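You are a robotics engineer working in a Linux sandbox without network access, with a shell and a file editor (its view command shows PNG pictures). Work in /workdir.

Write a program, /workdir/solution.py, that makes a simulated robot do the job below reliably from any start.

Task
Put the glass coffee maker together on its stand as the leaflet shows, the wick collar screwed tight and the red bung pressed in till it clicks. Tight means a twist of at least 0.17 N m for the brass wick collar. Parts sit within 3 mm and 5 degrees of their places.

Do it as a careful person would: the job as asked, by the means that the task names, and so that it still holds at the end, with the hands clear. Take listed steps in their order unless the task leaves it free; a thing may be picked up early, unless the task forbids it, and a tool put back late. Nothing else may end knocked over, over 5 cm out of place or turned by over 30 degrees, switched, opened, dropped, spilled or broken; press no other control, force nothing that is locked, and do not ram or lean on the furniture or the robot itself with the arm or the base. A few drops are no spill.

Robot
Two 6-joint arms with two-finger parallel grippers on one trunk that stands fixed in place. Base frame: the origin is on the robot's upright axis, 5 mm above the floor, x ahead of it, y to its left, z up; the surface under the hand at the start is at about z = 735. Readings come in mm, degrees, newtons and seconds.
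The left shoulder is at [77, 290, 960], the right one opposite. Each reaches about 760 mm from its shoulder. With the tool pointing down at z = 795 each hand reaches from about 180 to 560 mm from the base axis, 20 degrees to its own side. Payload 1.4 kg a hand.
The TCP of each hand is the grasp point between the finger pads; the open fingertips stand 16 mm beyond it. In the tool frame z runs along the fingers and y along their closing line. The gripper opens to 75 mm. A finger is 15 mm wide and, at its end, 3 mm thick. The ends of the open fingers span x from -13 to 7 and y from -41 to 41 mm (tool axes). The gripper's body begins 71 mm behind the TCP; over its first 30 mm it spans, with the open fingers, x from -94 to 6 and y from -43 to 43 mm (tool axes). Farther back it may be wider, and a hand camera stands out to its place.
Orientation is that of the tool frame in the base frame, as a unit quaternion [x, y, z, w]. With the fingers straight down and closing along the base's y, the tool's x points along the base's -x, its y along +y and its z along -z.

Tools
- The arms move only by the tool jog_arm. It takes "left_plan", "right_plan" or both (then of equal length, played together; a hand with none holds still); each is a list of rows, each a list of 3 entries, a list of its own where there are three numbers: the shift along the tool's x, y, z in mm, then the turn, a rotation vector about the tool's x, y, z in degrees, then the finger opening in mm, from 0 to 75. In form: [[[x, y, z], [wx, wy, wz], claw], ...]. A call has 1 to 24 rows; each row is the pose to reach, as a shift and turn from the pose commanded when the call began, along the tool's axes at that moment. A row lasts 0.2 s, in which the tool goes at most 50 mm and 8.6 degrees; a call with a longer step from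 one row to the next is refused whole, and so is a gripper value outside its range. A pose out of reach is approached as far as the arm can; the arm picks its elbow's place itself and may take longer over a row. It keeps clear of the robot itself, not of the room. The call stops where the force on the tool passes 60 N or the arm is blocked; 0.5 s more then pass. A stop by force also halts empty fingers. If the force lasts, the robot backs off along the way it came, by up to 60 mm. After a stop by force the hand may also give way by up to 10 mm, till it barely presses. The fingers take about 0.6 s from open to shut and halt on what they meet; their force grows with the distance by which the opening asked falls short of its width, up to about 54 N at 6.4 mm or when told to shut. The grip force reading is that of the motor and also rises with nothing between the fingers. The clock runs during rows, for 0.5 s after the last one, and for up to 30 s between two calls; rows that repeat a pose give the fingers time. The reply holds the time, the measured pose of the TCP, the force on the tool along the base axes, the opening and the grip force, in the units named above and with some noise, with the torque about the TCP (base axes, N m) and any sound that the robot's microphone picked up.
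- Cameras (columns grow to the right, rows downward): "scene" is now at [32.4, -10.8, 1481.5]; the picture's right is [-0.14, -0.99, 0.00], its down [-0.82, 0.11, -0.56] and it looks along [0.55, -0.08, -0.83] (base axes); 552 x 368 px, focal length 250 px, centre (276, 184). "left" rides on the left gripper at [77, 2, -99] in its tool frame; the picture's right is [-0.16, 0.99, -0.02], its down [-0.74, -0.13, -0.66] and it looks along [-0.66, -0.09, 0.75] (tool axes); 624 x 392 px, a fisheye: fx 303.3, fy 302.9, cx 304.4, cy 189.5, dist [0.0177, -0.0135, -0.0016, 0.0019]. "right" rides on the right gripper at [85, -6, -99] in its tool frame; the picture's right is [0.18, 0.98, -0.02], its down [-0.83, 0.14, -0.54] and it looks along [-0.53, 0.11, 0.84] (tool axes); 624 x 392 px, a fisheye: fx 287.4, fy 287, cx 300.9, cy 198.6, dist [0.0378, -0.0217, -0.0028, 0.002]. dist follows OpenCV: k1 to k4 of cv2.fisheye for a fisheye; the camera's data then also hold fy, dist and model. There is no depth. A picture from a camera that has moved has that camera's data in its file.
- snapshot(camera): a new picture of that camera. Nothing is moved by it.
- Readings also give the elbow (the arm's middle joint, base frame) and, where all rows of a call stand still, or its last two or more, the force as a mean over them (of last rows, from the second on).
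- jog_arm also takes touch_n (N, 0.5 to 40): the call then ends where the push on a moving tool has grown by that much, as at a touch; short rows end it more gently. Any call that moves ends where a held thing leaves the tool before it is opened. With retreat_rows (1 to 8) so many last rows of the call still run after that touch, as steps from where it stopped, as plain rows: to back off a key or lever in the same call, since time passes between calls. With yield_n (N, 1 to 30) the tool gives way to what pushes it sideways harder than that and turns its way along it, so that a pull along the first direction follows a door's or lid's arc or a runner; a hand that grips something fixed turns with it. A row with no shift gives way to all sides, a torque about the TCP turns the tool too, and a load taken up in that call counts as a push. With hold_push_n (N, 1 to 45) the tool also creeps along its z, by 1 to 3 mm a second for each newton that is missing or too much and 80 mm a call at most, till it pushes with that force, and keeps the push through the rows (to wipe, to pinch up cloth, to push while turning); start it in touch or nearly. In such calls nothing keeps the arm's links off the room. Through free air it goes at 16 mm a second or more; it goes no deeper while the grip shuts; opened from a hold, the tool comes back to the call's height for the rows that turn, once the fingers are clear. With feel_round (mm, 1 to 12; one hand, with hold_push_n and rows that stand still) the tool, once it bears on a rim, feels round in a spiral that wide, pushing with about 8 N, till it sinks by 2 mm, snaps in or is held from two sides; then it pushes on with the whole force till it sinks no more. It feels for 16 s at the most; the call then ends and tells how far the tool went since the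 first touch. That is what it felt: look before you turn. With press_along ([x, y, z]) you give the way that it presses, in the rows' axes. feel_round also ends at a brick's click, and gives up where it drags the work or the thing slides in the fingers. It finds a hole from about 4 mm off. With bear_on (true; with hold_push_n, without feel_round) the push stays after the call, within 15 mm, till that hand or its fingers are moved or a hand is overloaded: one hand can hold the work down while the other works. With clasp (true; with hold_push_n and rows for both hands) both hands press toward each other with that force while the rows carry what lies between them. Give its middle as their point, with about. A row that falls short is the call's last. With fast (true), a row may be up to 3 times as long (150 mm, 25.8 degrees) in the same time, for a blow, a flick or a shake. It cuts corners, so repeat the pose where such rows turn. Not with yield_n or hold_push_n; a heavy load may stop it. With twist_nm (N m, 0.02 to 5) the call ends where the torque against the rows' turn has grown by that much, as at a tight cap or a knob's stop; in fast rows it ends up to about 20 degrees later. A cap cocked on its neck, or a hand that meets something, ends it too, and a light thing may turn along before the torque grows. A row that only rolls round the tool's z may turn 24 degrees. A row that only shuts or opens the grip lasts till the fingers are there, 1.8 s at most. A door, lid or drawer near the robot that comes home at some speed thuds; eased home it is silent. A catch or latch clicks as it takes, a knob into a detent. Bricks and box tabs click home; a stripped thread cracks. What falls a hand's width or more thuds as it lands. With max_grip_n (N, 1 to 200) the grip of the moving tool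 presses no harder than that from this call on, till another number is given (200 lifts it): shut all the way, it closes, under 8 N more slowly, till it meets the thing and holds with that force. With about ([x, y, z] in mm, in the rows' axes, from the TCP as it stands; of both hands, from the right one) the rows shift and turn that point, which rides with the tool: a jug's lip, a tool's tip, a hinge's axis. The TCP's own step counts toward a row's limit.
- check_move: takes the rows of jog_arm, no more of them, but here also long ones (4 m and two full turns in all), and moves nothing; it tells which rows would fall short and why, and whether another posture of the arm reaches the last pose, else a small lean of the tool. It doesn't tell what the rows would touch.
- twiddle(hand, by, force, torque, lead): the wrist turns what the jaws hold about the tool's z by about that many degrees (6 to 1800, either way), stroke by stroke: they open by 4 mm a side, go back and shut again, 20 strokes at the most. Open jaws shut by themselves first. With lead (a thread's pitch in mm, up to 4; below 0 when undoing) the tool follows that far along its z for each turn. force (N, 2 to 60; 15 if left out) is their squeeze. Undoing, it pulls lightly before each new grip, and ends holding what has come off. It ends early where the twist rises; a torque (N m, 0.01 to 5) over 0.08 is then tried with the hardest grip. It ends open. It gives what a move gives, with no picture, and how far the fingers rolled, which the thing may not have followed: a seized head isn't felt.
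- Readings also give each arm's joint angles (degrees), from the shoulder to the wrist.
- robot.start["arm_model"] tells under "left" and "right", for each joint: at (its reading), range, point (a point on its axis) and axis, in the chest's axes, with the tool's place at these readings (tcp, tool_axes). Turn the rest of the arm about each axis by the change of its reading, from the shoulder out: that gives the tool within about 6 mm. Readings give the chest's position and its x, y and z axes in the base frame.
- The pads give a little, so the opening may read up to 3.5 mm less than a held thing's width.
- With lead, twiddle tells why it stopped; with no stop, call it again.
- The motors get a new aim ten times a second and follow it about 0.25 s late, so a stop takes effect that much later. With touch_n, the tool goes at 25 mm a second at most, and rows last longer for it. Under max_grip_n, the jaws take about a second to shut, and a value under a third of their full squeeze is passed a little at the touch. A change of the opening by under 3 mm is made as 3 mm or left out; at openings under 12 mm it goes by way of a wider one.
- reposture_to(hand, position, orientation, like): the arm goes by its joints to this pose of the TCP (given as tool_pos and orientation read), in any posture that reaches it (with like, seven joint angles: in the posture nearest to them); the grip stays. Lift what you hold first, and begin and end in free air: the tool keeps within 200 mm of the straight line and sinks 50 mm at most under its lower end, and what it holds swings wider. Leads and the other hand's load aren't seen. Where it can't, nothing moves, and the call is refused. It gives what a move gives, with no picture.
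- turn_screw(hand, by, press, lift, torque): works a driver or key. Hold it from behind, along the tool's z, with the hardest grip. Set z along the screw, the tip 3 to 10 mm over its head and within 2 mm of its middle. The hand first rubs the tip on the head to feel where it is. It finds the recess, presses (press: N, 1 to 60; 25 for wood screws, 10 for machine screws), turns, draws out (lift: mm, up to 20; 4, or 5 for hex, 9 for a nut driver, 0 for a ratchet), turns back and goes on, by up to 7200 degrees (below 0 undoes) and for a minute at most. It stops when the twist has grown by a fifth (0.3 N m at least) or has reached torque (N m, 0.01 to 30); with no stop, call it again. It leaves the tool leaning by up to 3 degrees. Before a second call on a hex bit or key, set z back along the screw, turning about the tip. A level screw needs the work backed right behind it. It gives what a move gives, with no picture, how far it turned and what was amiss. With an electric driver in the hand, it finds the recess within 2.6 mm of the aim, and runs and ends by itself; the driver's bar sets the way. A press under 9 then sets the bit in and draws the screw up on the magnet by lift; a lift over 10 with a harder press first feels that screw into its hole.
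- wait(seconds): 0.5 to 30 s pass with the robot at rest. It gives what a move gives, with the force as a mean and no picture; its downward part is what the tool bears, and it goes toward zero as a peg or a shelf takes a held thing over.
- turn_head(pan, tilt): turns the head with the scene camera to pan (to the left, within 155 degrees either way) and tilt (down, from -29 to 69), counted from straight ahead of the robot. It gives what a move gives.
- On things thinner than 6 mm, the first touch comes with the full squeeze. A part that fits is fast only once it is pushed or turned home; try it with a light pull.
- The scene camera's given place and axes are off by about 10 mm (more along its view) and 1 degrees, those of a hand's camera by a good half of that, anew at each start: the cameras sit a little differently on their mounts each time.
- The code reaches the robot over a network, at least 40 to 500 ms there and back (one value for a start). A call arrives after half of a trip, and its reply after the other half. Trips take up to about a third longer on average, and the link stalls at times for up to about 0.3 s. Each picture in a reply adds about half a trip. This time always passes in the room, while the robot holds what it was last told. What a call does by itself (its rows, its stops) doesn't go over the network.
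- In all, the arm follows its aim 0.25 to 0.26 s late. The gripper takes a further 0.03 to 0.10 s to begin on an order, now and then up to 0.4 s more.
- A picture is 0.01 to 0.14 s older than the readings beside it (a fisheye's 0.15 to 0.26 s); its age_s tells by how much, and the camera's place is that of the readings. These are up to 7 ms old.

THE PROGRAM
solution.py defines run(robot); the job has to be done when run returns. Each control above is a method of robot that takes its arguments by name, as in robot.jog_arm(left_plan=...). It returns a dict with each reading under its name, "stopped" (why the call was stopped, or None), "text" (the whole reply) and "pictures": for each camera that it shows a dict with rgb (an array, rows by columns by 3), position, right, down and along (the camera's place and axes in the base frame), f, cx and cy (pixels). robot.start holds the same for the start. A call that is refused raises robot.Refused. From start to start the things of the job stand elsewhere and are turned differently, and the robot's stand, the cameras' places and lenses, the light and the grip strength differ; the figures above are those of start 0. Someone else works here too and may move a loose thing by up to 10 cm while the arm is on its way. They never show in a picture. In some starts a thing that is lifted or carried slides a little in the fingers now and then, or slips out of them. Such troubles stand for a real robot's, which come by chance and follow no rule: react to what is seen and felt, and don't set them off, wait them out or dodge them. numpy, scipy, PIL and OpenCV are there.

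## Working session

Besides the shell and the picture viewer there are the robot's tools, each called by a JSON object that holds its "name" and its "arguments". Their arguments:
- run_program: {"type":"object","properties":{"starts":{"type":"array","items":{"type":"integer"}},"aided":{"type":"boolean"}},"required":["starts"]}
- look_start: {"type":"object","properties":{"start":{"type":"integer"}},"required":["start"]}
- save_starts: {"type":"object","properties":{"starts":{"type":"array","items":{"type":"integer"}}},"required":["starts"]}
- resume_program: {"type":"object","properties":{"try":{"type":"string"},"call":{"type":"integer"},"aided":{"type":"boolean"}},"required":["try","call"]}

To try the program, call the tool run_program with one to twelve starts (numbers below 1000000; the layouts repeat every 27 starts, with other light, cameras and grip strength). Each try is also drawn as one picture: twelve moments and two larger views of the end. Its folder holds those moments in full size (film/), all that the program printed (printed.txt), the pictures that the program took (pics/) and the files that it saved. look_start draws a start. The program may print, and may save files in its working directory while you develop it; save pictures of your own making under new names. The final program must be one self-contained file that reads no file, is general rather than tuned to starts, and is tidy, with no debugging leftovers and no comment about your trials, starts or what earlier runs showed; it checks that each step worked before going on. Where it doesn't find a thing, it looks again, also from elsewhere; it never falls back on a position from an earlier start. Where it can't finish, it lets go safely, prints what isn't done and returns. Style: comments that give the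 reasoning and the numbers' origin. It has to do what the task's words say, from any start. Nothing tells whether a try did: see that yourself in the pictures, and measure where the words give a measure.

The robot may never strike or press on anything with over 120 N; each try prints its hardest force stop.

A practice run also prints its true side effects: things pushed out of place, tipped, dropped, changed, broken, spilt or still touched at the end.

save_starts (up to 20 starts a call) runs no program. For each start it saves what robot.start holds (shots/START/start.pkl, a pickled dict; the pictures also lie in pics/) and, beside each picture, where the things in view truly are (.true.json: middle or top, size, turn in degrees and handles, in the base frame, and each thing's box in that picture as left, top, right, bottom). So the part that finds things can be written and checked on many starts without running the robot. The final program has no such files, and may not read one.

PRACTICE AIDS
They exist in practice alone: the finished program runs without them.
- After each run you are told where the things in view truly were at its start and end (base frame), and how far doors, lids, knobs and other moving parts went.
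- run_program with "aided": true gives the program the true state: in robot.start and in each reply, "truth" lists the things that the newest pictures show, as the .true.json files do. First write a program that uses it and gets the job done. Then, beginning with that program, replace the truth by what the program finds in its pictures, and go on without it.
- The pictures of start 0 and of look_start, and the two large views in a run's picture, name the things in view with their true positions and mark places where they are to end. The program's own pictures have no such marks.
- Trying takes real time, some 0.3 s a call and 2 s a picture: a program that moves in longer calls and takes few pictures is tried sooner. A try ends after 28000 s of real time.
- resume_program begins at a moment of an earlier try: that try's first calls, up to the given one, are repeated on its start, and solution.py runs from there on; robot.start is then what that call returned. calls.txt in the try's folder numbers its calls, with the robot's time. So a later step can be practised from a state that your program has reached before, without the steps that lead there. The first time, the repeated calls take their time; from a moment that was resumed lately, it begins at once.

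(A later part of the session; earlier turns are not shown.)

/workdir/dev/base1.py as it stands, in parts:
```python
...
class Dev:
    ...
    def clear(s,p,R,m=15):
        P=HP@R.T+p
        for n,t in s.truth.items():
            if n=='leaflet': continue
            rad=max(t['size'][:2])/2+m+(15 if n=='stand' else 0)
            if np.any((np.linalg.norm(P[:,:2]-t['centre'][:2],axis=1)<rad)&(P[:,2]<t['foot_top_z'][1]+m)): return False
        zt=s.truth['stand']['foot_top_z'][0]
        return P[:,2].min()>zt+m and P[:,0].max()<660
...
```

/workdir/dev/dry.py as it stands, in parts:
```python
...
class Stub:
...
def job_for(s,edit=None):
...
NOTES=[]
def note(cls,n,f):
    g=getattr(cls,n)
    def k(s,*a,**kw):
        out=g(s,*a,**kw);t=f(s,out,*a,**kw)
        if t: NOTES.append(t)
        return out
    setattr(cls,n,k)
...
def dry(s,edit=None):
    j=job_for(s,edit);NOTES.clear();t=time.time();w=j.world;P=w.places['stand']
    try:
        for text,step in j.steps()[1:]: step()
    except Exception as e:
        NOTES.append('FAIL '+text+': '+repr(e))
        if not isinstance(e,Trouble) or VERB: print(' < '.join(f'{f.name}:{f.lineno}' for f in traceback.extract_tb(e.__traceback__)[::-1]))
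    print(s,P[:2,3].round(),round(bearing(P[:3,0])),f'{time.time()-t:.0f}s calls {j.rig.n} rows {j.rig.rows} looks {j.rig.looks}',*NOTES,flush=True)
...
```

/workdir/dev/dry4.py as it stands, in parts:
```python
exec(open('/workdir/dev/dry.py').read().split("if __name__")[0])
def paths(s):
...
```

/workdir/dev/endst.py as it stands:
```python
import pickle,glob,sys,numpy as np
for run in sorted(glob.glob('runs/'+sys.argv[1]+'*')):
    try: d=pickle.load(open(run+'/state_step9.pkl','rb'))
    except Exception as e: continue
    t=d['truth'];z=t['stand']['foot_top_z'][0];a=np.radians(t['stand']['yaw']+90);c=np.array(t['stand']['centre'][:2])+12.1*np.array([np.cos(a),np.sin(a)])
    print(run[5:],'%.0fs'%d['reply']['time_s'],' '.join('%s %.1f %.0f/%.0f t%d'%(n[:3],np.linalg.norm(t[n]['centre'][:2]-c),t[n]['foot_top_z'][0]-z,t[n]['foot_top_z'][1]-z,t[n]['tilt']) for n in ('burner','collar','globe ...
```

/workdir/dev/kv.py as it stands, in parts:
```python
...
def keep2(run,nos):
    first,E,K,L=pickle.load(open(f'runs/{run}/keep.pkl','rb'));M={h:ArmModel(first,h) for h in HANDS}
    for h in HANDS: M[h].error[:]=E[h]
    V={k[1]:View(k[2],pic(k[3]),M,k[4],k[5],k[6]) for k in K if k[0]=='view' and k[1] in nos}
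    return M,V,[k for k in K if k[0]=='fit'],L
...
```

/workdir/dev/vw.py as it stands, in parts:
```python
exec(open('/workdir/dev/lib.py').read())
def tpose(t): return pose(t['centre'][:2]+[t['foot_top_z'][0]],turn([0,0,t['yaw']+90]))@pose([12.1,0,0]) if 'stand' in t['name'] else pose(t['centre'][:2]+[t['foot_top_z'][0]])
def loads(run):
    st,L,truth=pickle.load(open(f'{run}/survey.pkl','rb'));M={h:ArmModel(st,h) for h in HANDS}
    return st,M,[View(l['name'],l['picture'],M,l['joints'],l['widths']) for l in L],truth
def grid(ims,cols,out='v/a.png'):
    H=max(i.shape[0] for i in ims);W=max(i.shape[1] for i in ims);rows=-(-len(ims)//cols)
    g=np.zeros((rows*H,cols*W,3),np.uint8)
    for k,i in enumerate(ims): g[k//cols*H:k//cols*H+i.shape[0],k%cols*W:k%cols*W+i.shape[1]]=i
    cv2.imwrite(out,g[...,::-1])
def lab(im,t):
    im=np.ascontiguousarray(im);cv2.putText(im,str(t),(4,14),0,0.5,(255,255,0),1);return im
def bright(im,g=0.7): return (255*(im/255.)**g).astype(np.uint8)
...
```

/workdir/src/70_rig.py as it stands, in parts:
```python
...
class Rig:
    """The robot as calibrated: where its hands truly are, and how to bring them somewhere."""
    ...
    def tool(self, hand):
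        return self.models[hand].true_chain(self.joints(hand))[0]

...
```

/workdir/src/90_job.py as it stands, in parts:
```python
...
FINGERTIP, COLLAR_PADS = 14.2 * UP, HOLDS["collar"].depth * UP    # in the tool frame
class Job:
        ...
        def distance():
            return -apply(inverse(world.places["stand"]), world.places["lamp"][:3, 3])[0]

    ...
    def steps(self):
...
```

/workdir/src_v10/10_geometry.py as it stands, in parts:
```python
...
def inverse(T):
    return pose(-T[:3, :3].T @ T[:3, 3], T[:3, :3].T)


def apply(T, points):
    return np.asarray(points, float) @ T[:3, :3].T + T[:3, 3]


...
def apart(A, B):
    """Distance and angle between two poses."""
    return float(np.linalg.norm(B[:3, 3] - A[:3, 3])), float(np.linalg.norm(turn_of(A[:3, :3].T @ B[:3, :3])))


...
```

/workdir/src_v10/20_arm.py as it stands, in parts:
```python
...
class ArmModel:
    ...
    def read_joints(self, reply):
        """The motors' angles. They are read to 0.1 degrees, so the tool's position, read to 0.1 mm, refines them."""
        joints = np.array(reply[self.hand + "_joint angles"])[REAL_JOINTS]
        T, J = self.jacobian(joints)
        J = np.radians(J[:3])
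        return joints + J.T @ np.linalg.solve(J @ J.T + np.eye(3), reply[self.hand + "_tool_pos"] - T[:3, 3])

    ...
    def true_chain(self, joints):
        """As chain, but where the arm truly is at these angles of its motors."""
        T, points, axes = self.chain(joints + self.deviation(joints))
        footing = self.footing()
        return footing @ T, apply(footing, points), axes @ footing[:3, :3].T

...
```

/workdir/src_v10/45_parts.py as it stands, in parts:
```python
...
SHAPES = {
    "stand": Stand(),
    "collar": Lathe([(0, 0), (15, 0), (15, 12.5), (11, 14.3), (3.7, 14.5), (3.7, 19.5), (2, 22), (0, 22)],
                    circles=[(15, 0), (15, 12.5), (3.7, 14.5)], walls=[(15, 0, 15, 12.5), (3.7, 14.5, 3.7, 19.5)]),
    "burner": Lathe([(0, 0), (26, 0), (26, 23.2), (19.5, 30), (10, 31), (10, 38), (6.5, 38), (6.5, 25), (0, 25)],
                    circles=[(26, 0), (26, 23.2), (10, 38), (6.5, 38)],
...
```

View /workdir/v/a.png

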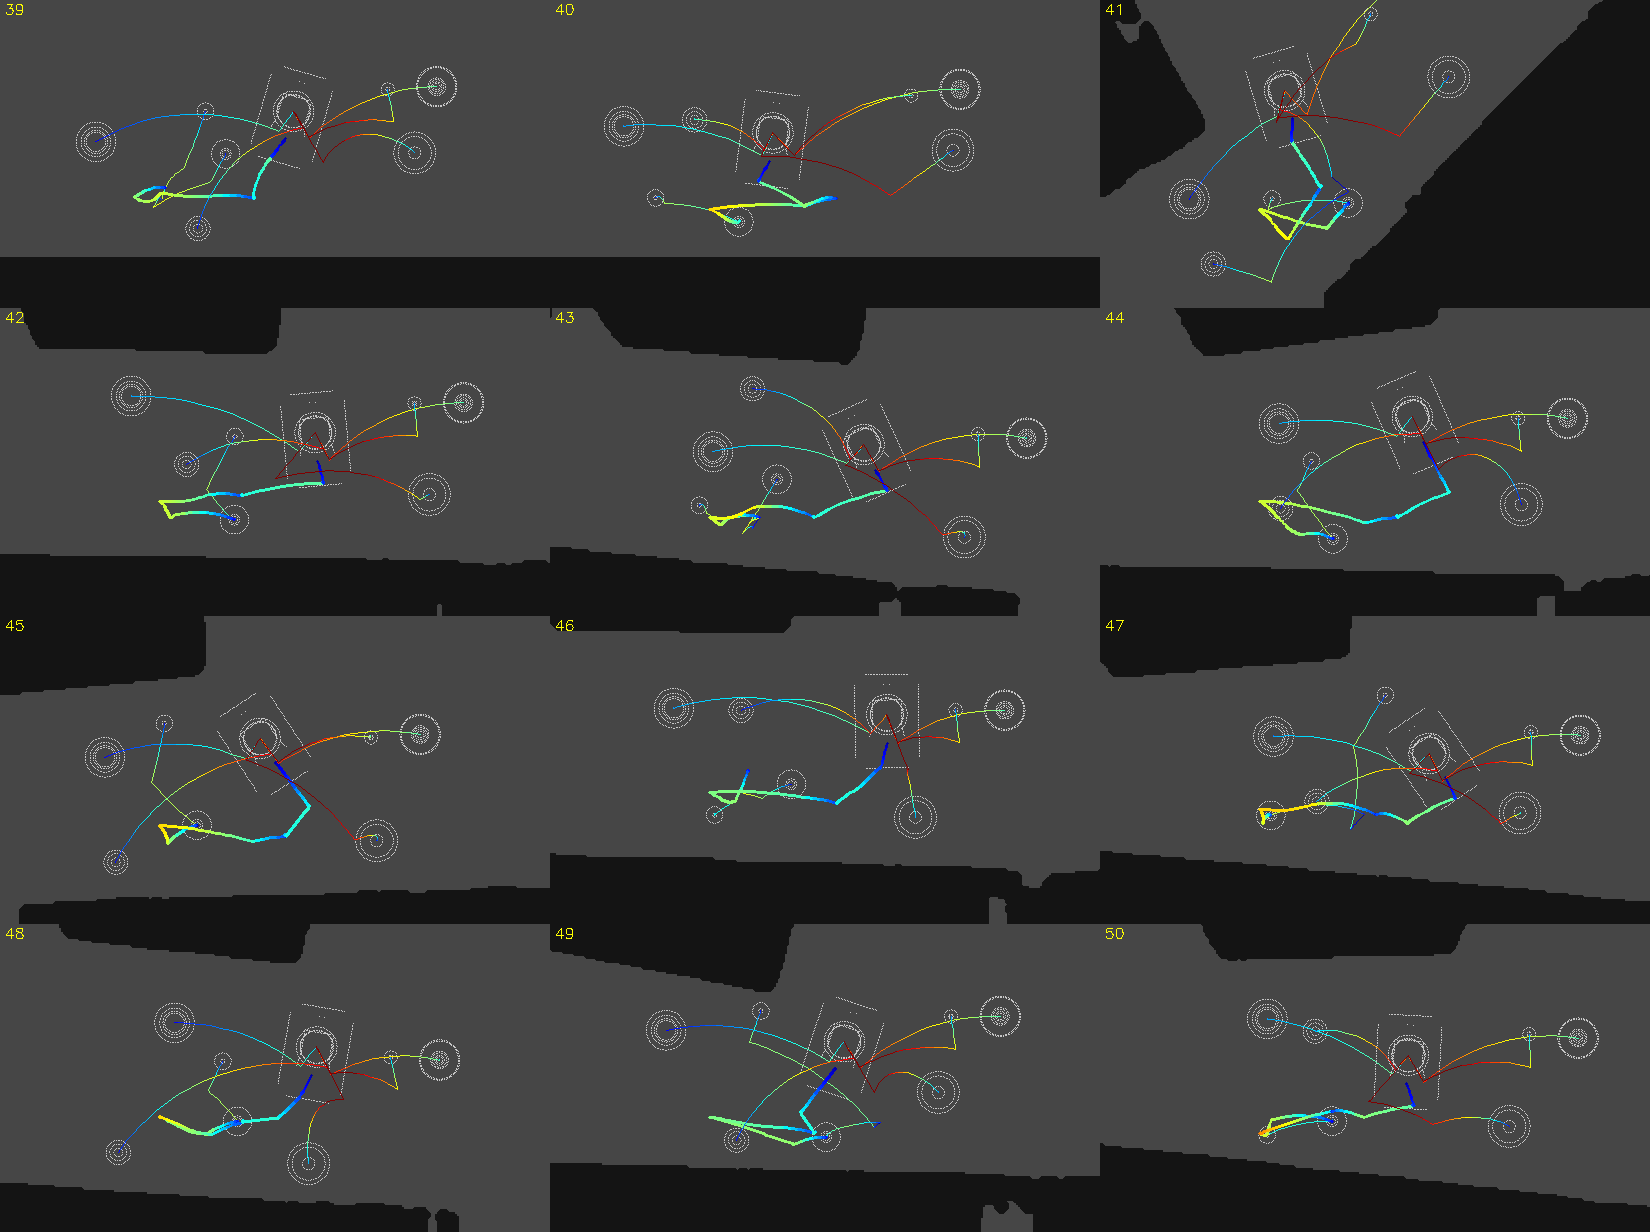

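```bash
cd /workdir && cat dev/lib.py && cat > dev/dry5.py <<'EOF'
exec(open('/workdir/dev/dry.py').read().split("if __name__")[0])
_cl=Rig.clearance;LAST=[None]
def cl(s,*a,**k): LAST[0]=k.get('wary');return _cl(s,*a,**k)
Rig.clearance=cl
_r2=Rig.route
def r2(s,h,goal):
    d=apart(s.tool(h),s.models[h].true_chain(goal)[0])[0];w=_r2(s,h,goal)
    if d>40 and not LAST[0]: NOTES.append('BOLD:'+(s.loads[h][0] if h in s.loads else '-')+'%.0f'%d)
    return w
Rig.route=r2
note(Handler,'put',lambda s,o,h,p:'room%.0f'%min(np.linalg.norm((T[:3,3]-p[0])[:2])+1000*(n in('stand',) or np.linalg.norm((T[:3,3]-p[0])[:2])<5) for n,T in s.world.places.items())+'/st%.0f'%SHAPES['stand'].distance(apply(inverse(s.world.places['stand']),[p[0]]))[0])
for s in sys.argv[1:]:
    j=job_for(int(s));NOTES.clear()
    for text,step in j.steps()[1:]: step()
    print(s,*[n for n in NOTES if n[:4] in('BOLD','room')],flush=True)
EOF
OMP_NUM_THREADS=1 python3 dev/dry5.py 41 42 43 44 45 46 47 48 49 50 14 15 > v/d1.txt 2>&1 &
sleep 5; sed "s#exec(open('/workdir/dev/dry.py').read()#exec(open('/workdir/dev/dry.py').read().replace('/workdir/dev/vw.py','/tmp/vw_old.py')#" dev/dry5.py > /tmp/dry5_old.py; sed 's#/workdir/dev/lib.py#/tmp/lib_old.py#' dev/vw.py > /tmp/vw_old.py; sed 's#src/#src_v10/#g' dev/lib.py > /tmp/lib_old.py;  OMP_NUM_THREADS=1 python3 /tmp/dry5_old.py 41 42 43 44 45 46 47 48 49 50 14 15 > v/d2.txt 2>&1; wait; grep -v "^The" v/d1.txt; echo OLD; grep -v "^The" v/d2.txt
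```

```text
import glob,pickle,sys,time,os
import numpy as np
np.set_printoptions(precision=2,suppress=True,linewidth=200)
for _f in sorted(glob.glob('/workdir/src/*.py')): exec(compile(open(_f).read(),_f,'exec'))
41 room239/st90 room178/st77
42 room116/st87
43 room112/st170 room220/st79
44 room213/st80
45 room164/st80
46 room102/st196 room146/st80
47 room90/st101 room109/st85
48 room142/st87
49 room102/st61 room142/st78
50 room149/st81
14 room239/st91 room178/st77
15 room115/st87
OLD
41 room239/st90 room178/st77
42 room209/st77
43 room99/st196 room133/st81
44 room213/st80
45 room164/st80
46 room102/st196 room124/st89
47 room85/st218 room134/st80
48 room142/st87
49 room104/st112 room142/st78
50 room171/st84
14 room239/st91 room178/st77
15 room210/st77
```

```bash
cd /workdir && sed -n 80,101p src/45_parts.py; sh dev/mk.sh dev/x17.py; awk 'length>120' src/*.py; (OMP_NUM_THREADS=1 python3 dev/dry3.py lamp 0 24 > v/d1.txt 2>&1 & OMP_NUM_THREADS=1 python3 dev/dry3.py collar 0 24 > v/d2.txt 2>&1; wait; cat v/d1.txt v/d2.txt | cut -c1-200)
```

```text
    # The rack's posts, each with its end of the board.
    "tube": Lathe([(0, 0), (40, 0), (40, 17), (16, 17), (16, 114.5), (9, 114.5), (7, 112), (7, 14), (0, 14)],
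                  circles=[(16, 114.5), (9, 114.5)], walls=[(16, 17, 16, 114.5)]),
    "socket": Lathe([(0, 0), (40, 0), (40, 17), (12, 17), (12, 46), (4, 46), (4, 14), (0, 14)],
                    circles=[(12, 46), (4, 46)], walls=[(12, 17, 12, 46)]),
}
# The post that each part stands in, the height of its foot there, the board's middle and the posts' distance.
RACK_POSTS = {"funnel": "tube", "rod": "socket"}
RACK_FOOT = {"funnel": 15.0, "rod": 17.0}
RACK_BOARD, RACK_SPAN = cylinder(35, 17), 90.0
# The leans at which a part can rest on the table: on the edges of its outline's hull that its middle is over.
RESTS = {"stand": (), "collar": (0, 90, 144), "burner": (0, 90, 140, 180), "lamp": (0, 90, 119),
         "bung": (0, 66, 90, 180), "lid": (0, 139, 180), "globe": (0, 45, 77, 107), "funnel": (78, 89, 180),
         "rod": (94,)}
TOPPLING = 25.0    # from a smaller lean than this, each part that can stand drops onto its foot


def resting(name, spot, tilt, yaw=0.0):
    """The pose of a part that rests with its middle over a spot, its top tilted toward the yaw."""
    R = turn([0, 0, yaw]) @ turn([0, tilt, 0])
    points = SHAPES[name].surface @ R.T
    return pose(spot - [*points[:, :2].mean(0), points[:, 2].min()], R)
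lamp 0 [ 377. -302.] 119 6 gap 102 12s lamp:r104(28) put380,-240/90 lamp:r50(34) put340,220
lamp 1 [387. -55.] 90 -62 gap 33 41s lamp:r-82(24) put380,20/90 lamp:r-53(16) put380,20/17 lamp:r50(34) put380,200
lamp 2 [384. 210.] 119 33 gap 71 9s lamp:l104(28) put380,200/90 lamp:l50(32) put380,200
lamp 3 [360. 197.] 119 -150 gap 17 8s lamp:l76(11) put360,140/17 lamp:r50(34) put360,140
lamp 4 [442. 317.] 119 29 gap 12 26s lamp:l151(4) put380,240/119 lamp:l105(28) put380,240/90 lamp:l50(32) put380,200
lamp 5 [517.  15.] 119 103 gap 21 14s lamp:l-96(24) put360,20/90 lamp:l56(20) put380,220
lamp 6 [389. -83.] 90 135 gap 19 4s lamp:r50(34) put380,140
lamp 7 [543. 186.] 119 81 gap 13 13s lamp:l-104(26) put420,120/90 lamp:l56(32) put420,120
lamp 8 [ 396. -259.] 119 172 gap 18 12s lamp:r-68(10) put340,-240/17 lamp:l50(34) put420,280
lamp 9 [378.  63.] 90 -80 gap 6 18s lamp:r-45(16) put360,-80 lamp:r50(34) put340,120
lamp 10 [508. 214.] 119 -24 gap 5 10s FAIL Trouble('no hand can stand the lamp up again')
lamp 11 [345. 285.] 90 25 gap 38 12s lamp:l70(9) put380,280/17 lamp:r50(34) put360,280
lamp 12 [ 392. -182.] 119 -119 gap 30 9s lamp:r-68(10) put360,-160/17 lamp:l50(34) put400,180
lamp 13 [317. 292.] 119 -139 gap 112 12s lamp:l-104(26) put380,260/90 lamp:l50(22) put380,240
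lamp 14 [474.  27.] 90 -86 gap 27 15s lamp:r-54(22) put360,-80/17 lamp:r50(34) put340,220
lamp 15 [ 453. -238.] 119 -101 gap 10 29s lamp:r-104(19) put380,-220/90 lamp:r69(12) put380,-220/17 lamp:r50(32) put380,200
lamp 16 [352. 133.] 119 56 gap 39 5s lamp:l68(18) put360,180/17 lamp:r50(34) put380,200
lamp 17 [340.  41.] 119 133 gap 35 8s lamp:l-60(13) put340,60/17 lamp:r50(34) put360,140
lamp 18 [ 498. -142.] 119 30 gap 24 23s lamp:r120(16) put380,-160/90 lamp:r-54(12) put380,-160/17 lamp:r50(32) put380,200
lamp 19 [385. 140.] 119 -79 gap 40 13s lamp:l104(28) put360,160/90 lamp:l50(32) put380,220
lamp 20 [ 420. -250.] 119 -172 gap 36 9s lamp:r-68(10) put420,-280/17 lamp:r50(34) put380,140
lamp 21 [468. 141.] 90 32 gap 59 28s lamp:l98(22) put380,100/90 lamp:l70(14) put380,100/17 lamp:l50(34) put420,120
lamp 22 [ 351. -275.] 119 -125 gap 8 11s lamp:r-68(10) put340,-240/17 lamp:l50(34) put420,280
lamp 23 [354. 144.] 90 169 gap 48 7s lamp:l-45(16) put360,160 lamp:r50(34) put340,120
collar 0 [ 374. -303.] 144 6 gap 2 7s FAIL Trouble('no hand can stand the collar up again')
collar 1 [385. -52.] 90 -62 gap 47 39s collar:r-82(24) put340,-80/90 collar:r61(16) put360,-80/17 collar:l15(32)
collar 2 [381. 208.] 144 33 gap 83 4s collar:l117(28) put380,200/90 collar:l53(10) put380,200 collar:l0(34)
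collar 3 [363. 198.] 144 -150 gap 32 18s collar:l-109(24) put360,180/90 collar:l-54(21) put340,200/17 collar:l0(33)
collar 4 [439. 315.] 144 29 gap 26 13s collar:l176(-5) put380,240/144 collar:l117(28) put380,240/90 collar:l53(9) put380,240 collar:l0(33)
collar 5 [518.  11.] 144 103 gap 17 23s collar:l-117(24) put360,20/90 collar:l-54(26) put380,40/17 collar:l0(34)
collar 6 [392. -85.] 90 135 gap 33 5s collar:r45(18) put360,-60 collar:r30(31)
collar 7 [542. 183.] 144 81 gap 27 19s collar:l-125(14) put400,280/90 collar:l-54(22) put380,300/17 collar:l15(32)
collar 8 [ 400. -259.] 144 172 gap 26 18s collar:r-117(26) put360,-220/90 collar:r-62(13) put340,-200/17 collar:l30(30)
collar 9 [378.  67.] 90 -80 gap 13 16s collar:r-62(10) put360,-80/17 collar:r30(30)
collar 10 [504. 216.] 144 -24 gap 23 6s FAIL Trouble('no hand can stand the collar up again')
collar 11 [341. 283.] 90 25 gap 54 16s collar:l90(28) put380,260/90 collar:l53(12) put380,260 collar:l15(32)
collar 12 [ 394. -179.] 144 -119 gap 37 19s collar:r-117(26) put380,-160/90 collar:r-62(12) put380,-160/17 collar:l30(31)
collar 13 [531. 206.] 144 94 gap 6 22s collar:l-133(-2) put380,260/90 collar:l-62(4) put380,260/17 collar:l0(34)
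collar 14 [473.  30.] 90 -86 gap 38 11s collar:r-62(12) put360,-60/17 collar:l30(31)
collar 15 [ 454. -234.] 144 -101 gap 24 17s collar:r-109(24) put380,-220/90 collar:r69(6) put380,-220/17 collar:r30(31)
collar 16 [350. 130.] 144 56 gap 45 4s collar:l117(28) put360,160/90 collar:l53(10) put380,180 collar:l0(34)
collar 17 [343.  39.] 144 133 gap 16 7s collar:l-117(21) put360,20/90 collar:l-45(11) put360,20 collar:l15(32)
collar 18 [ 494. -144.] 144 30 gap 33 31s collar:r144(28) put380,-140/144 collar:r117(28) put380,-140/90 collar:r54(34) put380,-140/17 collar:l30(31)
collar 19 [384. 143.] 144 -79 gap 51 24s collar:l125(19) put380,140/90 collar:r-45(6) put360,20 collar:l0(34)
collar 20 [ 424. -250.] 144 -172 gap 42 19s collar:r-117(26) put380,-280/90 collar:r-54(22) put380,-280/17 collar:r30(31)
collar 21 [465. 139.] 90 32 gap 13 27s collar:l98(22) put360,40/90 collar:l-54(26) put360,40/17 collar:l0(33)
collar 22 [ 353. -272.] 144 -125 gap 15 18s collar:r-117(21) put360,-220/90 collar:r-62(13) put340,-200/17 collar:l30(30)
collar 23 [414. -99.] 90 23 gap 55 37s collar:r98(20) put360,-140/90 collar:r54(34) put360,-120/17 collar:r30(30)
```

{"name": "run_program", "arguments": {"starts": [42,47,50,41,40,37,33,38], "aided": true}}

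```text
start 42: the program ran to its end; ended at 1436 s after 655 calls; force stops 0; side effects: none; picture: runs/049_start42/film.png
truly, at the start (base frame, mm): coffee maker stand middle [487.0, -69.0, 788.0], turned -84.0 degrees; copper spirit burner middle [340.0, 78.0, 762.0], turned -86.0 degrees; glass globe middle [564.0, 266.0, 805.0], turned -110.0 degrees; glass funnel middle [554.0, -337.0, 854.0], turned -90.0 degrees; blue filter rod middle [554.0, -247.0, 809.0], turned -90.0 degrees; black funnel lid middle [389.0, -276.0, 760.0], turned -88.0 degrees; brass wick collar middle [491.0, 77.0, 754.0], turned -110.0 degrees; red rubber bung middle [440.0, 165.0, 756.0], turned -121.0 degrees
truly, at the end (base frame, mm): coffee maker stand middle [487.0, -69.0, 788.0], turned -84.0 degrees; copper spirit burner middle [499.0, -67.0, 776.0], turned 154.0 degrees; glass globe middle [499.0, -68.0, 881.0], turned -146.0 degrees; glass funnel middle [499.0, -68.0, 952.0], turned -47.0 degrees; blue filter rod middle [499.0, -68.0, 991.0], turned -77.0 degrees; black funnel lid middle [500.0, -69.0, 1058.0], turned -68.0 degrees; brass wick collar middle [499.0, -67.0, 798.0], turned 43.0 degrees; red rubber bung middle [499.0, -68.0, 942.0], turned -141.0 degrees
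The wick collar holds a twist of 0.43 N m.
The bung has clicked.

start 47: the program ran to its end; ended at 1199 s after 670 calls; force stops 0; side effects: none; picture: runs/049_start47/film.png
truly, at the start (base frame, mm): coffee maker stand middle [473.0, -106.0, 783.0], turned -56.0 degrees; copper spirit burner middle [372.0, 187.0, 757.0], turned -116.0 degrees; glass globe middle [514.0, 183.0, 801.0], turned -66.0 degrees; glass funnel middle [514.0, -373.0, 849.0], turned -95.0 degrees; blue filter rod middle [522.0, -283.0, 804.0], turned -95.0 degrees; black funnel lid middle [375.0, -263.0, 756.0], turned -94.0 degrees; brass wick collar middle [590.0, -19.0, 749.0], turned -103.0 degrees; red rubber bung middle [397.0, 104.0, 752.0], turned -106.0 degrees
truly, at the end (base frame, mm): coffee maker stand middle [473.0, -106.0, 783.0], turned -56.0 degrees; copper spirit burner middle [483.0, -98.0, 771.0], turned 122.0 degrees; glass globe middle [484.0, -99.0, 877.0], turned -96.0 degrees; glass funnel middle [484.0, -100.0, 948.0], turned -58.0 degrees; blue filter rod middle [483.0, -100.0, 987.0], turned -84.0 degrees; black funnel lid middle [484.0, -101.0, 1054.0], turned -76.0 degrees; brass wick collar middle [483.0, -98.0, 794.0], turned 161.0 degrees; red rubber bung middle [484.0, -99.0, 938.0], turned -131.0 degrees
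The wick collar holds a twist of 0.38 N m.
The bung has clicked.

start 50: the program ran to its end; ended at 1250 s after 595 calls; force stops 0; side effects: none; picture: runs/049_start50/film.png
truly, at the start (base frame, mm): coffee maker stand middle [479.0, -61.0, 788.0], turned -93.0 degrees; copper spirit burner middle [372.0, 77.0, 762.0], turned -98.0 degrees; glass globe middle [557.0, 194.0, 805.0], turned -68.0 degrees; glass funnel middle [520.0, -370.0, 854.0], turned -96.0 degrees; blue filter rod middle [530.0, -281.0, 809.0], turned -96.0 degrees; black funnel lid middle [362.0, -244.0, 760.0], turned -81.0 degrees; brass wick collar middle [348.0, 195.0, 754.0], turned -122.0 degrees; red rubber bung middle [536.0, 108.0, 756.0], turned -121.0 degrees
truly, at the end (base frame, mm): coffee maker stand middle [479.0, -61.0, 788.0], turned -93.0 degrees; copper spirit burner middle [491.0, -61.0, 776.0], turned 145.0 degrees; glass globe middle [491.0, -61.0, 881.0], turned -97.0 degrees; glass funnel middle [491.0, -61.0, 952.0], turned -53.0 degrees; blue filter rod middle [491.0, -61.0, 991.0], turned -83.0 degrees; black funnel lid middle [492.0, -62.0, 1058.0], turned -59.0 degrees; brass wick collar middle [491.0, -61.0, 798.0], turned 103.0 degrees; red rubber bung middle [491.0, -61.0, 942.0], turned -140.0 degrees
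The wick collar holds a twist of 0.40 N m.
The bung has clicked.

start 41: the program ran to its end; ended at 1338 s after 774 calls; force stops 0; side effects: none; picture: runs/049_start41/film.png
truly, at the start (base frame, mm): coffee maker stand middle [550.0, 161.0, 794.0], turned -74.0 degrees; copper spirit burner middle [357.0, 49.0, 768.0], turned -58.0 degrees; glass globe middle [364.0, 338.0, 811.0], turned -40.0 degrees; glass funnel middle [765.0, -54.0, 860.0], turned -44.0 degrees; blue filter rod middle [700.0, 9.0, 815.0], turned -44.0 degrees; black funnel lid middle [586.0, -134.0, 766.0], turned -86.0 degrees; brass wick collar middle [365.0, 188.0, 760.0], turned -72.0 degrees; red rubber bung middle [246.0, 295.0, 762.0], turned -22.0 degrees; leaflet middle [465.0, 549.0, 882.0], turned -58.0 degrees
truly, at the end (base frame, mm): coffee maker stand middle [550.0, 161.0, 794.0], turned -74.0 degrees; copper spirit burner middle [562.0, 165.0, 782.0], turned -45.0 degrees; glass globe middle [562.0, 164.0, 887.0], turned -82.0 degrees; glass funnel middle [562.0, 164.0, 958.0], turned -38.0 degrees; blue filter rod middle [562.0, 164.0, 998.0], turned -38.0 degrees; black funnel lid middle [563.0, 164.0, 1065.0], turned -61.0 degrees; brass wick collar middle [562.0, 165.0, 804.0], turned -79.0 degrees; red rubber bung middle [562.0, 164.0, 949.0], turned -65.0 degrees; leaflet middle [465.0, 549.0, 882.0], turned -58.0 degrees
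The wick collar holds a twist of 0.42 N m.
Sliding the burner under the ring: the left hand has met something
Sliding the burner under the ring: the left hand has met something
The bung has clicked.

start 40: the program ran to its end; ended at 998 s after 597 calls; force stops 0; side effects: none; picture: runs/049_start40/film.png
truly, at the start (base frame, mm): coffee maker stand middle [466.0, 102.0, 783.0], turned -97.0 degrees; copper spirit burner middle [316.0, 161.0, 757.0], turned -72.0 degrees; glass globe middle [488.0, 371.0, 800.0], turned -108.0 degrees; glass funnel middle [558.0, -239.0, 849.0], turned -83.0 degrees; blue filter rod middle [547.0, -150.0, 804.0], turned -83.0 degrees; black funnel lid middle [449.0, -227.0, 755.0], turned -101.0 degrees; brass wick collar middle [359.0, 314.0, 749.0], turned -41.0 degrees; red rubber bung middle [501.0, 243.0, 751.0], turned -55.0 degrees; leaflet middle [760.0, 356.0, 871.0], turned -83.0 degrees
truly, at the end (base frame, mm): coffee maker stand middle [466.0, 102.0, 783.0], turned -97.0 degrees; copper spirit burner middle [478.0, 99.0, 771.0], turned -155.0 degrees; glass globe middle [479.0, 100.0, 876.0], turned -142.0 degrees; glass funnel middle [479.0, 100.0, 947.0], turned -47.0 degrees; blue filter rod middle [479.0, 100.0, 987.0], turned -47.0 degrees; black funnel lid middle [479.0, 99.0, 1054.0], turned -74.0 degrees; brass wick collar middle [478.0, 99.0, 793.0], turned -126.0 degrees; red rubber bung middle [479.0, 100.0, 938.0], turned -71.0 degrees
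The wick collar holds a twist of 0.36 N m.
The bung has clicked.

start 37: the program ran to its end; ended at 1196 s after 645 calls; force stops 0; side effects: none; picture: runs/049_start37/film.png
truly, at the start (base frame, mm): coffee maker stand middle [485.0, -12.0, 775.0], turned -109.0 degrees; copper spirit burner middle [380.0, 303.0, 749.0], turned -62.0 degrees; glass globe middle [514.0, 297.0, 793.0], turned -120.0 degrees; glass funnel middle [575.0, -279.0, 841.0], turned -87.0 degrees; blue filter rod middle [570.0, -189.0, 796.0], turned -87.0 degrees; black funnel lid middle [375.0, 183.0, 748.0], turned -62.0 degrees; brass wick collar middle [553.0, 224.0, 741.0], turned -57.0 degrees; red rubber bung middle [439.0, -236.0, 744.0], turned -59.0 degrees; leaflet middle [713.0, 252.0, 863.0], turned -82.0 degrees
truly, at the end (base frame, mm): coffee maker stand middle [485.0, -12.0, 775.0], turned -109.0 degrees; copper spirit burner middle [496.0, -17.0, 763.0], turned -137.0 degrees; glass globe middle [496.0, -16.0, 869.0], turned -156.0 degrees; glass funnel middle [496.0, -16.0, 939.0], turned -57.0 degrees; blue filter rod middle [496.0, -16.0, 979.0], turned -52.0 degrees; black funnel lid middle [497.0, -15.0, 1046.0], turned -87.0 degrees; brass wick collar middle [496.0, -17.0, 785.0], turned -49.0 degrees; red rubber bung middle [496.0, -16.0, 930.0], turned -36.0 degrees
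The wick collar holds a twist of 0.36 N m.
The bung has clicked.

start 33: the program ran to its end; ended at 1146 s after 640 calls; force stops 0; side effects: none; picture: runs/049_start33/film.png
truly, at the start (base frame, mm): coffee maker stand middle [513.0, 2.0, 782.0], turned -93.0 degrees; copper spirit burner middle [404.0, 106.0, 756.0], turned -99.0 degrees; glass globe middle [461.0, 268.0, 799.0], turned -86.0 degrees; glass funnel middle [565.0, -293.0, 848.0], turned -88.0 degrees; blue filter rod middle [561.0, -203.0, 803.0], turned -88.0 degrees; black funnel lid middle [381.0, -173.0, 754.0], turned -54.0 degrees; brass wick collar middle [311.0, 214.0, 748.0], turned -80.0 degrees; red rubber bung middle [502.0, 153.0, 750.0], turned -93.0 degrees; leaflet middle [728.0, 216.0, 870.0], turned -83.0 degrees
truly, at the end (base frame, mm): coffee maker stand middle [513.0, 2.0, 782.0], turned -93.0 degrees; copper spirit burner middle [526.0, 2.0, 770.0], turned 175.0 degrees; glass globe middle [526.0, 0.0, 875.0], turned -115.0 degrees; glass funnel middle [526.0, 0.0, 946.0], turned -56.0 degrees; blue filter rod middle [526.0, 0.0, 986.0], turned -56.0 degrees; black funnel lid middle [527.0, 0.0, 1052.0], turned -30.0 degrees; brass wick collar middle [526.0, 2.0, 792.0], turned -180.0 degrees; red rubber bung middle [526.0, 0.0, 936.0], turned -108.0 degrees
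The wick collar holds a twist of 0.45 N m.
The bung has clicked.

start 38: the program ran to its end; ended at 1214 s after 712 calls; force stops 0; side effects: none; picture: runs/049_start38/film.png
truly, at the start (base frame, mm): coffee maker stand middle [492.0, 55.0, 781.0], turned -80.0 degrees; copper spirit burner middle [429.0, 154.0, 755.0], turned -60.0 degrees; glass globe middle [527.0, 275.0, 799.0], turned -101.0 degrees; glass funnel middle [575.0, -273.0, 847.0], turned -84.0 degrees; blue filter rod middle [566.0, -184.0, 802.0], turned -84.0 degrees; black funnel lid middle [365.0, -148.0, 754.0], turned -121.0 degrees; brass wick collar middle [530.0, 176.0, 747.0], turned -108.0 degrees; red rubber bung middle [328.0, 192.0, 750.0], turned -67.0 degrees; leaflet middle [713.0, 292.0, 869.0], turned -90.0 degrees
truly, at the end (base frame, mm): coffee maker stand middle [492.0, 55.0, 781.0], turned -80.0 degrees; copper spirit burner middle [502.0, 57.0, 769.0], turned 98.0 degrees; glass globe middle [504.0, 57.0, 875.0], turned -127.0 degrees; glass funnel middle [504.0, 57.0, 945.0], turned -57.0 degrees; blue filter rod middle [504.0, 57.0, 985.0], turned -49.0 degrees; black funnel lid middle [503.0, 57.0, 1052.0], turned -94.0 degrees; brass wick collar middle [502.0, 57.0, 791.0], turned 66.0 degrees; red rubber bung middle [504.0, 57.0, 936.0], turned -90.0 degrees
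The wick collar holds a twist of 0.41 N m.
The bung has clicked.
```

```bash
cd /workdir && python3 dev/endst.py 049; grep -n "TROUBLE" -B22 -A22 runs/049_start41/dbg.txt | grep -v " fit \(stand\|globe\|bung\|lid\)" | cut -c1-220 | head -150
```

```text
049_start33 1141s bur 1.1 14/52 t0 col 1.1 44/66 t0 glo 1.6 76/201 t0 bun 1.6 186/213 t0 fun 1.6 113/305 t0 rod 1.6 199/298 t0 lid 2.4 298/333 t0
049_start37 1191s bur 1.1 14/52 t0 col 1.1 44/66 t0 glo 0.4 76/201 t0 bun 0.4 186/213 t0 fun 0.4 113/305 t0 rod 0.4 200/298 t1 lid 1.1 298/333 t0
049_start38 1205s bur 1.9 14/52 t0 col 1.9 44/66 t0 glo 0.1 76/201 t0 bun 0.1 186/213 t0 fun 0.1 113/305 t0 rod 0.1 200/298 t1 lid 0.9 298/333 t0
049_start40 994s bur 1.5 14/52 t0 col 1.5 44/66 t0 glo 1.1 76/201 t0 bun 1.1 186/213 t0 fun 1.1 113/305 t0 rod 1.1 200/298 t0 lid 1.8 298/333 t0
049_start41 1334s bur 0.8 14/52 t0 col 0.8 44/66 t0 glo 0.5 76/201 t0 bun 0.5 186/213 t0 fun 0.5 113/305 t0 rod 0.5 200/298 t0 lid 1.4 298/333 t0
049_start42 1430s bur 0.7 14/52 t0 col 0.7 44/66 t0 glo 0.3 76/201 t0 bun 0.3 186/213 t0 fun 0.3 113/305 t0 rod 0.3 199/297 t0 lid 1.6 298/333 t0
049_start47 1194s bur 1.2 14/52 t0 col 1.2 45/67 t0 glo 1.0 76/201 t0 bun 1.0 187/214 t0 fun 1.2 114/306 t0 rod 0.8 200/298 t1 lid 2.0 299/334 t0
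049_start50 1244s bur 0.6 14/52 t0 col 0.6 44/66 t0 glo 0.6 76/201 t0 bun 0.6 186/213 t0 fun 0.6 113/305 t0 rod 0.6 199/297 t0 lid 1.0 298/333 t0
212-336 564s >check globe right
213-336 564s >watch right
214-   ! 337 {'right hand out of reach, approached as far as the arm can': "row 19 (row 19: the arm would meet the robot's body; short by 14.0 mm and 2.0 degrees)"}
218-337 572s >search globe
219-339 579s >watch left 4 (5, 15, 25) (200, 260) ('stand', 'lid', 'bung', 'funnel', 'globe', 'rod', 'tube', 'socket', 'lamp')
225-     fit lamp     [355] d [ 0.8  1.4 -1.8] rot [ 0.2 -0.5 -0. ] share 0.75 n 243
226-     fit lamp     [355] d [ 0.2  1.5 -1.6] rot [ 0.2 -0.1  0. ] share 0.76 n 195
227-   LAG left [ 3.4 -0.4  6.2] False []
228-   LAG left [ 4.2 -0.3  7.3] False []
229-   LAG left [4.9 0.  7.8] False []
230-   LAG left [ 5.4 -0.1  8.5] False []
231-   LAG left [-10.9   2.8   9.6] False []
232:TROUBLE 366 Trouble('the left hand has met something') adapt < _adapt < move < slide_lamp
233-      truth stand  [550.0, 161.0, 794.0] yaw -74.0 tilt 0 [749.0, 839.0]
234-      truth burner  [511.0, 151.0, 782.0] yaw -57.0 tilt 0 [763.0, 801.0]
235-      truth globe  [364.0, 338.0, 811.0] yaw -40.0 tilt 0 [749.0, 874.0]
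236-      truth funnel  [765.0, -54.0, 860.0] yaw -44.0 tilt 0 [764.0, 956.0]
237-      truth rod  [700.0, 9.0, 815.0] yaw -44.0 tilt 0 [766.0, 864.0]
238-      truth lid  [586.0, -134.0, 766.0] yaw -86.0 tilt 0 [749.0, 784.0]
239-      truth collar  [511.0, 151.0, 804.0] yaw -90.0 tilt 0 [793.0, 815.0]
240-      truth bung  [246.0, 295.0, 762.0] yaw -22.0 tilt 0 [749.0, 776.0]
241-      truth leaflet  [465.0, 549.0, 882.0] yaw -58.0 tilt 0 [749.0, 1014.0]
242-== mark trouble1 call 366
243-   time 631.8
244-366 632s >recover the left hand has met something
245-368 635s >refresh
248-373 642s >check bung
249-373 642s >watch left
--
258-380 654s >slide_lamp
259-382 666s >review left [451.5 135.4 762.7]
262-386 668s >check globe right
263-386 668s >watch right
264-   ! 387 {'right hand out of reach, approached as far as the arm can': "row 18 (row 18: the arm would meet the robot's body; short by 9.0 mm and 1.0 degrees)"}
268-387 677s >search globe
269-389 684s >watch left 4 (5, 15, 25) (200, 260) ('stand', 'lid', 'bung', 'funnel', 'globe', 'rod', 'tube', 'socket', 'lamp')
274-     fit lamp     [405] d [ 0.7 -0.2 -0.1] rot [0.  0.3 0. ] share 0.75 n 197
275-     fit lamp     [405] d [ 1.4 -0.3 -0.3] rot [-0.1  0.  -0. ] share 0.76 n 242
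276-   LAG left [3.3 0.3 6.6] False []
277-   LAG left [4.4 0.4 7.7] False []
278-   LAG left [5.  0.6 9. ] False []
279:TROUBLE 411 Trouble('the left hand has met something') adapt < _adapt < settle < slide_lamp
280-      truth stand  [550.0, 161.0, 794.0] yaw -74.0 tilt 0 [749.0, 839.0]
281-      truth burner  [511.0, 151.0, 782.0] yaw -57.0 tilt 0 [763.0, 801.0]
282-      truth globe  [364.0, 338.0, 811.0] yaw -40.0 tilt 0 [749.0, 874.0]
283-      truth funnel  [765.0, -54.0, 860.0] yaw -44.0 tilt 0 [764.0, 956.0]
284-      truth rod  [700.0, 9.0, 815.0] yaw -44.0 tilt 0 [766.0, 864.0]
285-      truth lid  [586.0, -134.0, 766.0] yaw -86.0 tilt 0 [749.0, 784.0]
286-      truth collar  [511.0, 151.0, 804.0] yaw -91.0 tilt 0 [793.0, 815.0]
287-      truth bung  [246.0, 295.0, 762.0] yaw -22.0 tilt 0 [749.0, 776.0]
288-      truth leaflet  [465.0, 549.0, 882.0] yaw -58.0 tilt 0 [749.0, 1014.0]
289-== mark trouble2 call 411
290-   time 723.2
291-411 723s >recover the left hand has met something
292-413 726s >refresh
295-418 734s >check bung
296-418 734s >watch left
```

```bash
cd /workdir && sed -n 195,232p runs/049_start41/dbg.txt | cut -c1-200; sed -n 296,335p runs/049_start41/dbg.txt | cut -c1-200; cat > /tmp/t.py <<'EOF'
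exec(open('dev/kv.py').read().split("if __name")[0])
M,V,F,L=keep2('049_start41',range(330,412));m=M['left']
for n in range(352,368):
    nm,k,r=L[n-1]
    if 'left_joint angles' not in r: continue
    q=m.read_joints(r);T=m.true_chain(q)[0]
    print(n,nm,len(k.get('left_plan',[])),q.round(1),'tip',apply(T,FINGERTIP).round(1),'z',T[:3,2].round(2),r['left_force'],r['left_wrist_torque'],r['left_width'])
print(sorted(V))
grid([lab(bright(V[n].rgb[::-1,::-1]),n) for n in (334,355,405) if n in V],2)
EOF
python3 /tmp/t.py
```

```text
     fit lamp     [309] d [ 0.2  0.3 -0.5] rot [-0.1 -0.   0.1] share 0.67 n 285
     fit lamp     [309] d [ 0.3  0.2 -0.9] rot [-0.1 -0.1  0.2] share 0.67 n 289
   grip None [462.3 153.6 803.2] lean 0.5 | true [466.0, 153.0] foot 804.0 tilt 0
309 510s >review left [506.4 150.7 763. ]
     fit globe    [311, 313] d [0.4 0.8 0.8] rot [-0.  0.  0.] share 0.83 n 24
     fit globe    [311, 313] d [1.2 2.2 0.4] rot [-0.  0.  0.] share 0.79 n 24
313 512s >check globe right
313 512s >watch right
     fit globe    [316, 319] d [ 0.5 -2.7  1.5] rot [ 0. -0. -0.] share 0.62 n 349
     fit globe    [316, 319] d [ 0.2 -3.   1.6] rot [ 0. -0. -0.] share 0.64 n 350
     fit stand    [323] d [0.4 1.2 0.4] rot [-0.   0.   0.2] share 0.66 n 431
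     fit stand    [323] d [0.5 1.2 0.4] rot [-0.   0.   0.2] share 0.67 n 432
323 535s >set_down left [506.9 151.7 769.4] -3.5071728565144333
326 542s >release left
332 562s >review left [451.3 135.2 763.4]
     fit globe    [334, 336] d [-0.9  0.9  0.6] rot [-0.  0.  0.] share 0.86 n 22
     fit globe    [334, 336] d [-1.1  2.   0.3] rot [-0.  0. -0.] share 0.82 n 22
336 564s >check globe right
336 564s >watch right
   ! 337 {'right hand out of reach, approached as far as the arm can': "row 19 (row 19: the arm would meet the robot's body; short by 14.0 mm and 2.0 degrees)"}
     fit globe    [] d [0. 0. 0.] rot [0. 0. 0.] share 0.00 n 0
     fit globe    [] d [0. 0. 0.] rot [0. 0. 0.] share 0.00 n 0
     fit globe    [] d [0. 0. 0.] rot [0. 0. 0.] share 0.00 n 0
337 572s >search globe
339 579s >watch left 4 (5, 15, 25) (200, 260) ('stand', 'lid', 'bung', 'funnel', 'globe', 'rod', 'tube', 'socket', 'lamp')
     fit globe    [349, 352, 343, 346] d [-0.2 -0.  -1.4] rot [ 0.  0. -0.] share 0.73 n 694
     fit globe    [352, 346, 349] d [ 0.6 -0.1 -1. ] rot [-0.  0. -0.] share 0.20 n 448
     fit globe    [352, 343] d [-1.5  0.8 -0.6] rot [ 0. -0. -0.] share 0.21 n 367
     fit stand    [355] d [ 0.2  0.3 -0.7] rot [-0.   0.   0.1] share 0.74 n 633
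     fit stand    [355] d [ 0.2  0.3 -0.7] rot [-0.   0.   0.1] share 0.74 n 632
     fit lamp     [355] d [ 0.8  1.4 -1.8] rot [ 0.2 -0.5 -0. ] share 0.75 n 243
     fit lamp     [355] d [ 0.2  1.5 -1.6] rot [ 0.2 -0.1  0. ] share 0.76 n 195
   LAG left [ 3.4 -0.4  6.2] False []
   LAG left [ 4.2 -0.3  7.3] False []
   LAG left [4.9 0.  7.8] False []
   LAG left [ 5.4 -0.1  8.5] False []
   LAG left [-10.9   2.8   9.6] False []
TROUBLE 366 Trouble('the left hand has met something') adapt < _adapt < move < slide_lamp
418 734s >watch left
     fit bung     [421, 424] d [ 0.2 -1.5  0.9] rot [ 0. -0. -0.] share 0.81 n 250
     fit bung     [421, 424] d [ 0.1 -1.7  1.2] rot [ 0. -0. -0.] share 0.82 n 250
     fit globe    [416, 418] d [ 0.2 -0.6  0.4] rot [-0. -0.  0.] share 0.75 n 181
     fit globe    [416, 418] d [ 0.2 -0.6  0.4] rot [-0. -0.  0.] share 0.75 n 181
     fit lid      [416, 418] d [-1.3 -0.6  0.2] rot [-0.  0.  0.] share 0.70 n 172
     fit lid      [416, 418] d [-1.5 -0.7  0.3] rot [-0.  0. -0.] share 0.71 n 172
     fit stand    [416, 418] d [-1.1 -1.8  0.5] rot [-0.   0.  -0.1] share 0.75 n 520
     fit stand    [416, 418] d [-1.1 -1.9  0.5] rot [-0.   0.  -0.2] share 0.76 n 521
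425 745s >slide_lamp
427 757s >review left [451.7 135.  762.8]
     fit globe    [429, 431] d [-0.2  1.2  1. ] rot [-0.  0.  0.] share 0.86 n 22
     fit globe    [429, 431] d [0.1 3.1 0.5] rot [-0.  0.  0.] share 0.86 n 22
431 760s >check globe right
431 760s >watch right
   ! 436 {'right hand out of reach, approached as far as the arm can': "row 4 (row 4: the arm would meet the robot's body; short by 3.0 mm and 0.0 degrees)"}
     fit globe    [435] d [ 2.  -0.3  1.5] rot [ 0.  0. -0.] share 0.67 n 167
     fit globe    [435] d [2.5 0.4 1.3] rot [ 0.  0. -0.] share 0.65 n 168
     fit stand    [440] d [-0.4 -0.9 -0.1] rot [-0.   0.  -0.2] share 0.74 n 660
     fit stand    [440] d [-0.5 -1.  -0.1] rot [-0.   0.  -0.2] share 0.74 n 660
     fit lamp     [440] d [ 0.4 -1.  -0.3] rot [ 0.1 -0.2 -0. ] share 0.81 n 245
     fit lamp     [440] d [ 0.6 -1.  -0.3] rot [ 0.1 -0.2 -0. ] share 0.81 n 244
446 795s >is_home lamp left
     fit ^stand   [448] d [ 0.5 -0.8  0.5] rot [-0. -0. -0.] share 0.75 n 620
     fit ^stand   [448] d [ 0.5 -0.8  0.5] rot [-0. -0. -0.] share 0.75 n 617
     fit ^stand   [448] d [ 0.4 -0.1 -0.1] rot [-0. -0. -0.] share 0.74 n 619
     fit lamp     [448] d [ 1.3  0.7 -1. ] rot [ 0.2  0.2 -0. ] share 0.80 n 220
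   home True | true [562.0, 165.0] foot 763.0 tilt 0
== mark step2 call 448
   time 795.7
449 802s >stopover bung [556.7 165.6 934.7] <function Job.make_way.<locals>.<lambda> at 0x7fc78a77b4c0>
449 802s >fetch bung [400.   80.  754.7]
449 802s >pick bung Plan(score=25.329654917216644, hand='right', pitch=50)
452 814s >review right [243.1 288.8 777.3]
     fit globe    [454, 456] d [-2.7  0.2 -0.3] rot [-0. -0.  0.] share 0.77 n 473
     fit globe    [454, 456] d [-2.7  0.2 -0.3] rot [-0. -0.  0.] share 0.76 n 473
456 816s >close_on right bung 118.14472013757441
     fit bung     [458] d [ 0.3  1.3 -0.7] rot [-0. -0.  0.] share 0.96 n 229
     fit bung     [458] d [ 0.3  1.5 -0.7] rot [-0. -0.  0.] share 0.96 n 229
     fit bung     [461] d [-0.6 -0.  -0.2] rot [-0. -0. -0.] share 0.85 n 279
353 jog_arm 18 [ 42.5  29.  120.1  -0.4 129.6 -22.5] tip [435.9 129.6 811.9] z [ 0.72  0.2  -0.67] [-1.8, 1.6, 0.8] [0.07, 0.0, 0.05] 75.0
354 wait 0 [ 42.5  29.  120.1  -0.4 129.6 -22.5] tip [435.8 129.6 812. ] z [ 0.72  0.2  -0.67] [-1.0, 0.9, 0.1] [0.04, -0.04, 0.01] 75.0
356 jog_arm 9 [ 38.1  38.  115.7  -7.6 127.8 -27.7] tip [471.7 139.6 778.3] z [ 0.72  0.21 -0.66] [-2.2, 0.3, 1.7] [0.01, 0.03, 0.01] 75.0
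357 jog_arm 7 [ 37.7  38.3 115.6  -8.4 128.1 -28. ] tip [474.8 141.5 778.6] z [ 0.72  0.22 -0.66] [1.2, -1.0, 0.6] [0.04, 0.0, -0.04] 75.0
358 jog_arm 7 [ 37.7  38.2 115.6  -8.2 127.9 -28.1] tip [474.4 141.8 778.4] z [ 0.72  0.21 -0.66] [0.9, 0.1, 2.2] [0.04, 0.01, -0.02] 75.0
359 jog_arm 7 [ 37.6  38.2 115.4  -7.8 127.7 -28.1] tip [474.3 141.8 778.2] z [ 0.72  0.21 -0.66] [-0.5, 1.2, 2.1] [-0.01, -0.06, -0.01] 75.0
360 jog_arm 7 [ 37.5  38.2 115.6  -8.  127.7 -28.1] tip [474.5 142.1 777.9] z [ 0.72  0.21 -0.66] [-0.7, -0.2, 2.7] [0.06, -0.05, 0.01] 75.0
361 jog_arm 7 [ 37.6  38.3 115.4  -7.9 127.9 -28.1] tip [474.4 141.9 777.9] z [ 0.72  0.22 -0.66] [-1.6, -0.1, 3.1] [0.0, -0.05, -0.01] 75.0
362 jog_arm 24 [ 35.   41.2 107.    4.  126.1 -32.4] tip [487.3 154.7 777.2] z [ 0.64  0.27 -0.72] [-22.3, -2.6, 17.1] [-0.23, 0.09, 0.03] 75.0
363 jog_arm 1 [ 35.   41.3 106.6   4.6 126.  -32.6] tip [487.5 154.9 777.3] z [ 0.63  0.27 -0.73] [-23.1, -3.2, 17.2] [-0.11, -0.07, -0.02] 75.0
364 jog_arm 4 [ 34.9  41.3 106.6   4.6 126.  -32.9] tip [488.1 155.6 777.6] z [ 0.63  0.27 -0.73] [-21.9, -4.8, 17.6] [-0.15, 0.03, -0.05] 75.0
365 jog_arm 11 [ 35.4  39.7 111.3  -2.3 126.4 -32.2] tip [484.7 153.8 777.4] z [ 0.68  0.24 -0.7 ] [-7.1, -2.2, 7.4] [0.14, 0.21, -0.16] 75.0
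366 jog_arm 5 [ 35.5  39.5 111.4  -2.2 126.6 -32.5] tip [484.2 153.4 778.5] z [ 0.68  0.24 -0.7 ] [2.2, -2.6, -0.5] [0.03, 0.05, -0.06] 75.0
367 jog_arm 5 [ 37.2  36.3 113.    0.5 127.2 -31. ] tip [471.  148.7 791.5] z [ 0.67  0.24 -0.7 ] [3.1, -2.0, -2.9] [0.05, -0.02, 0.02] 75.0
[334, 336, 343, 346, 349, 352, 355, 371, 373, 376, 379, 384, 386, 393, 396, 399, 402, 405]
```

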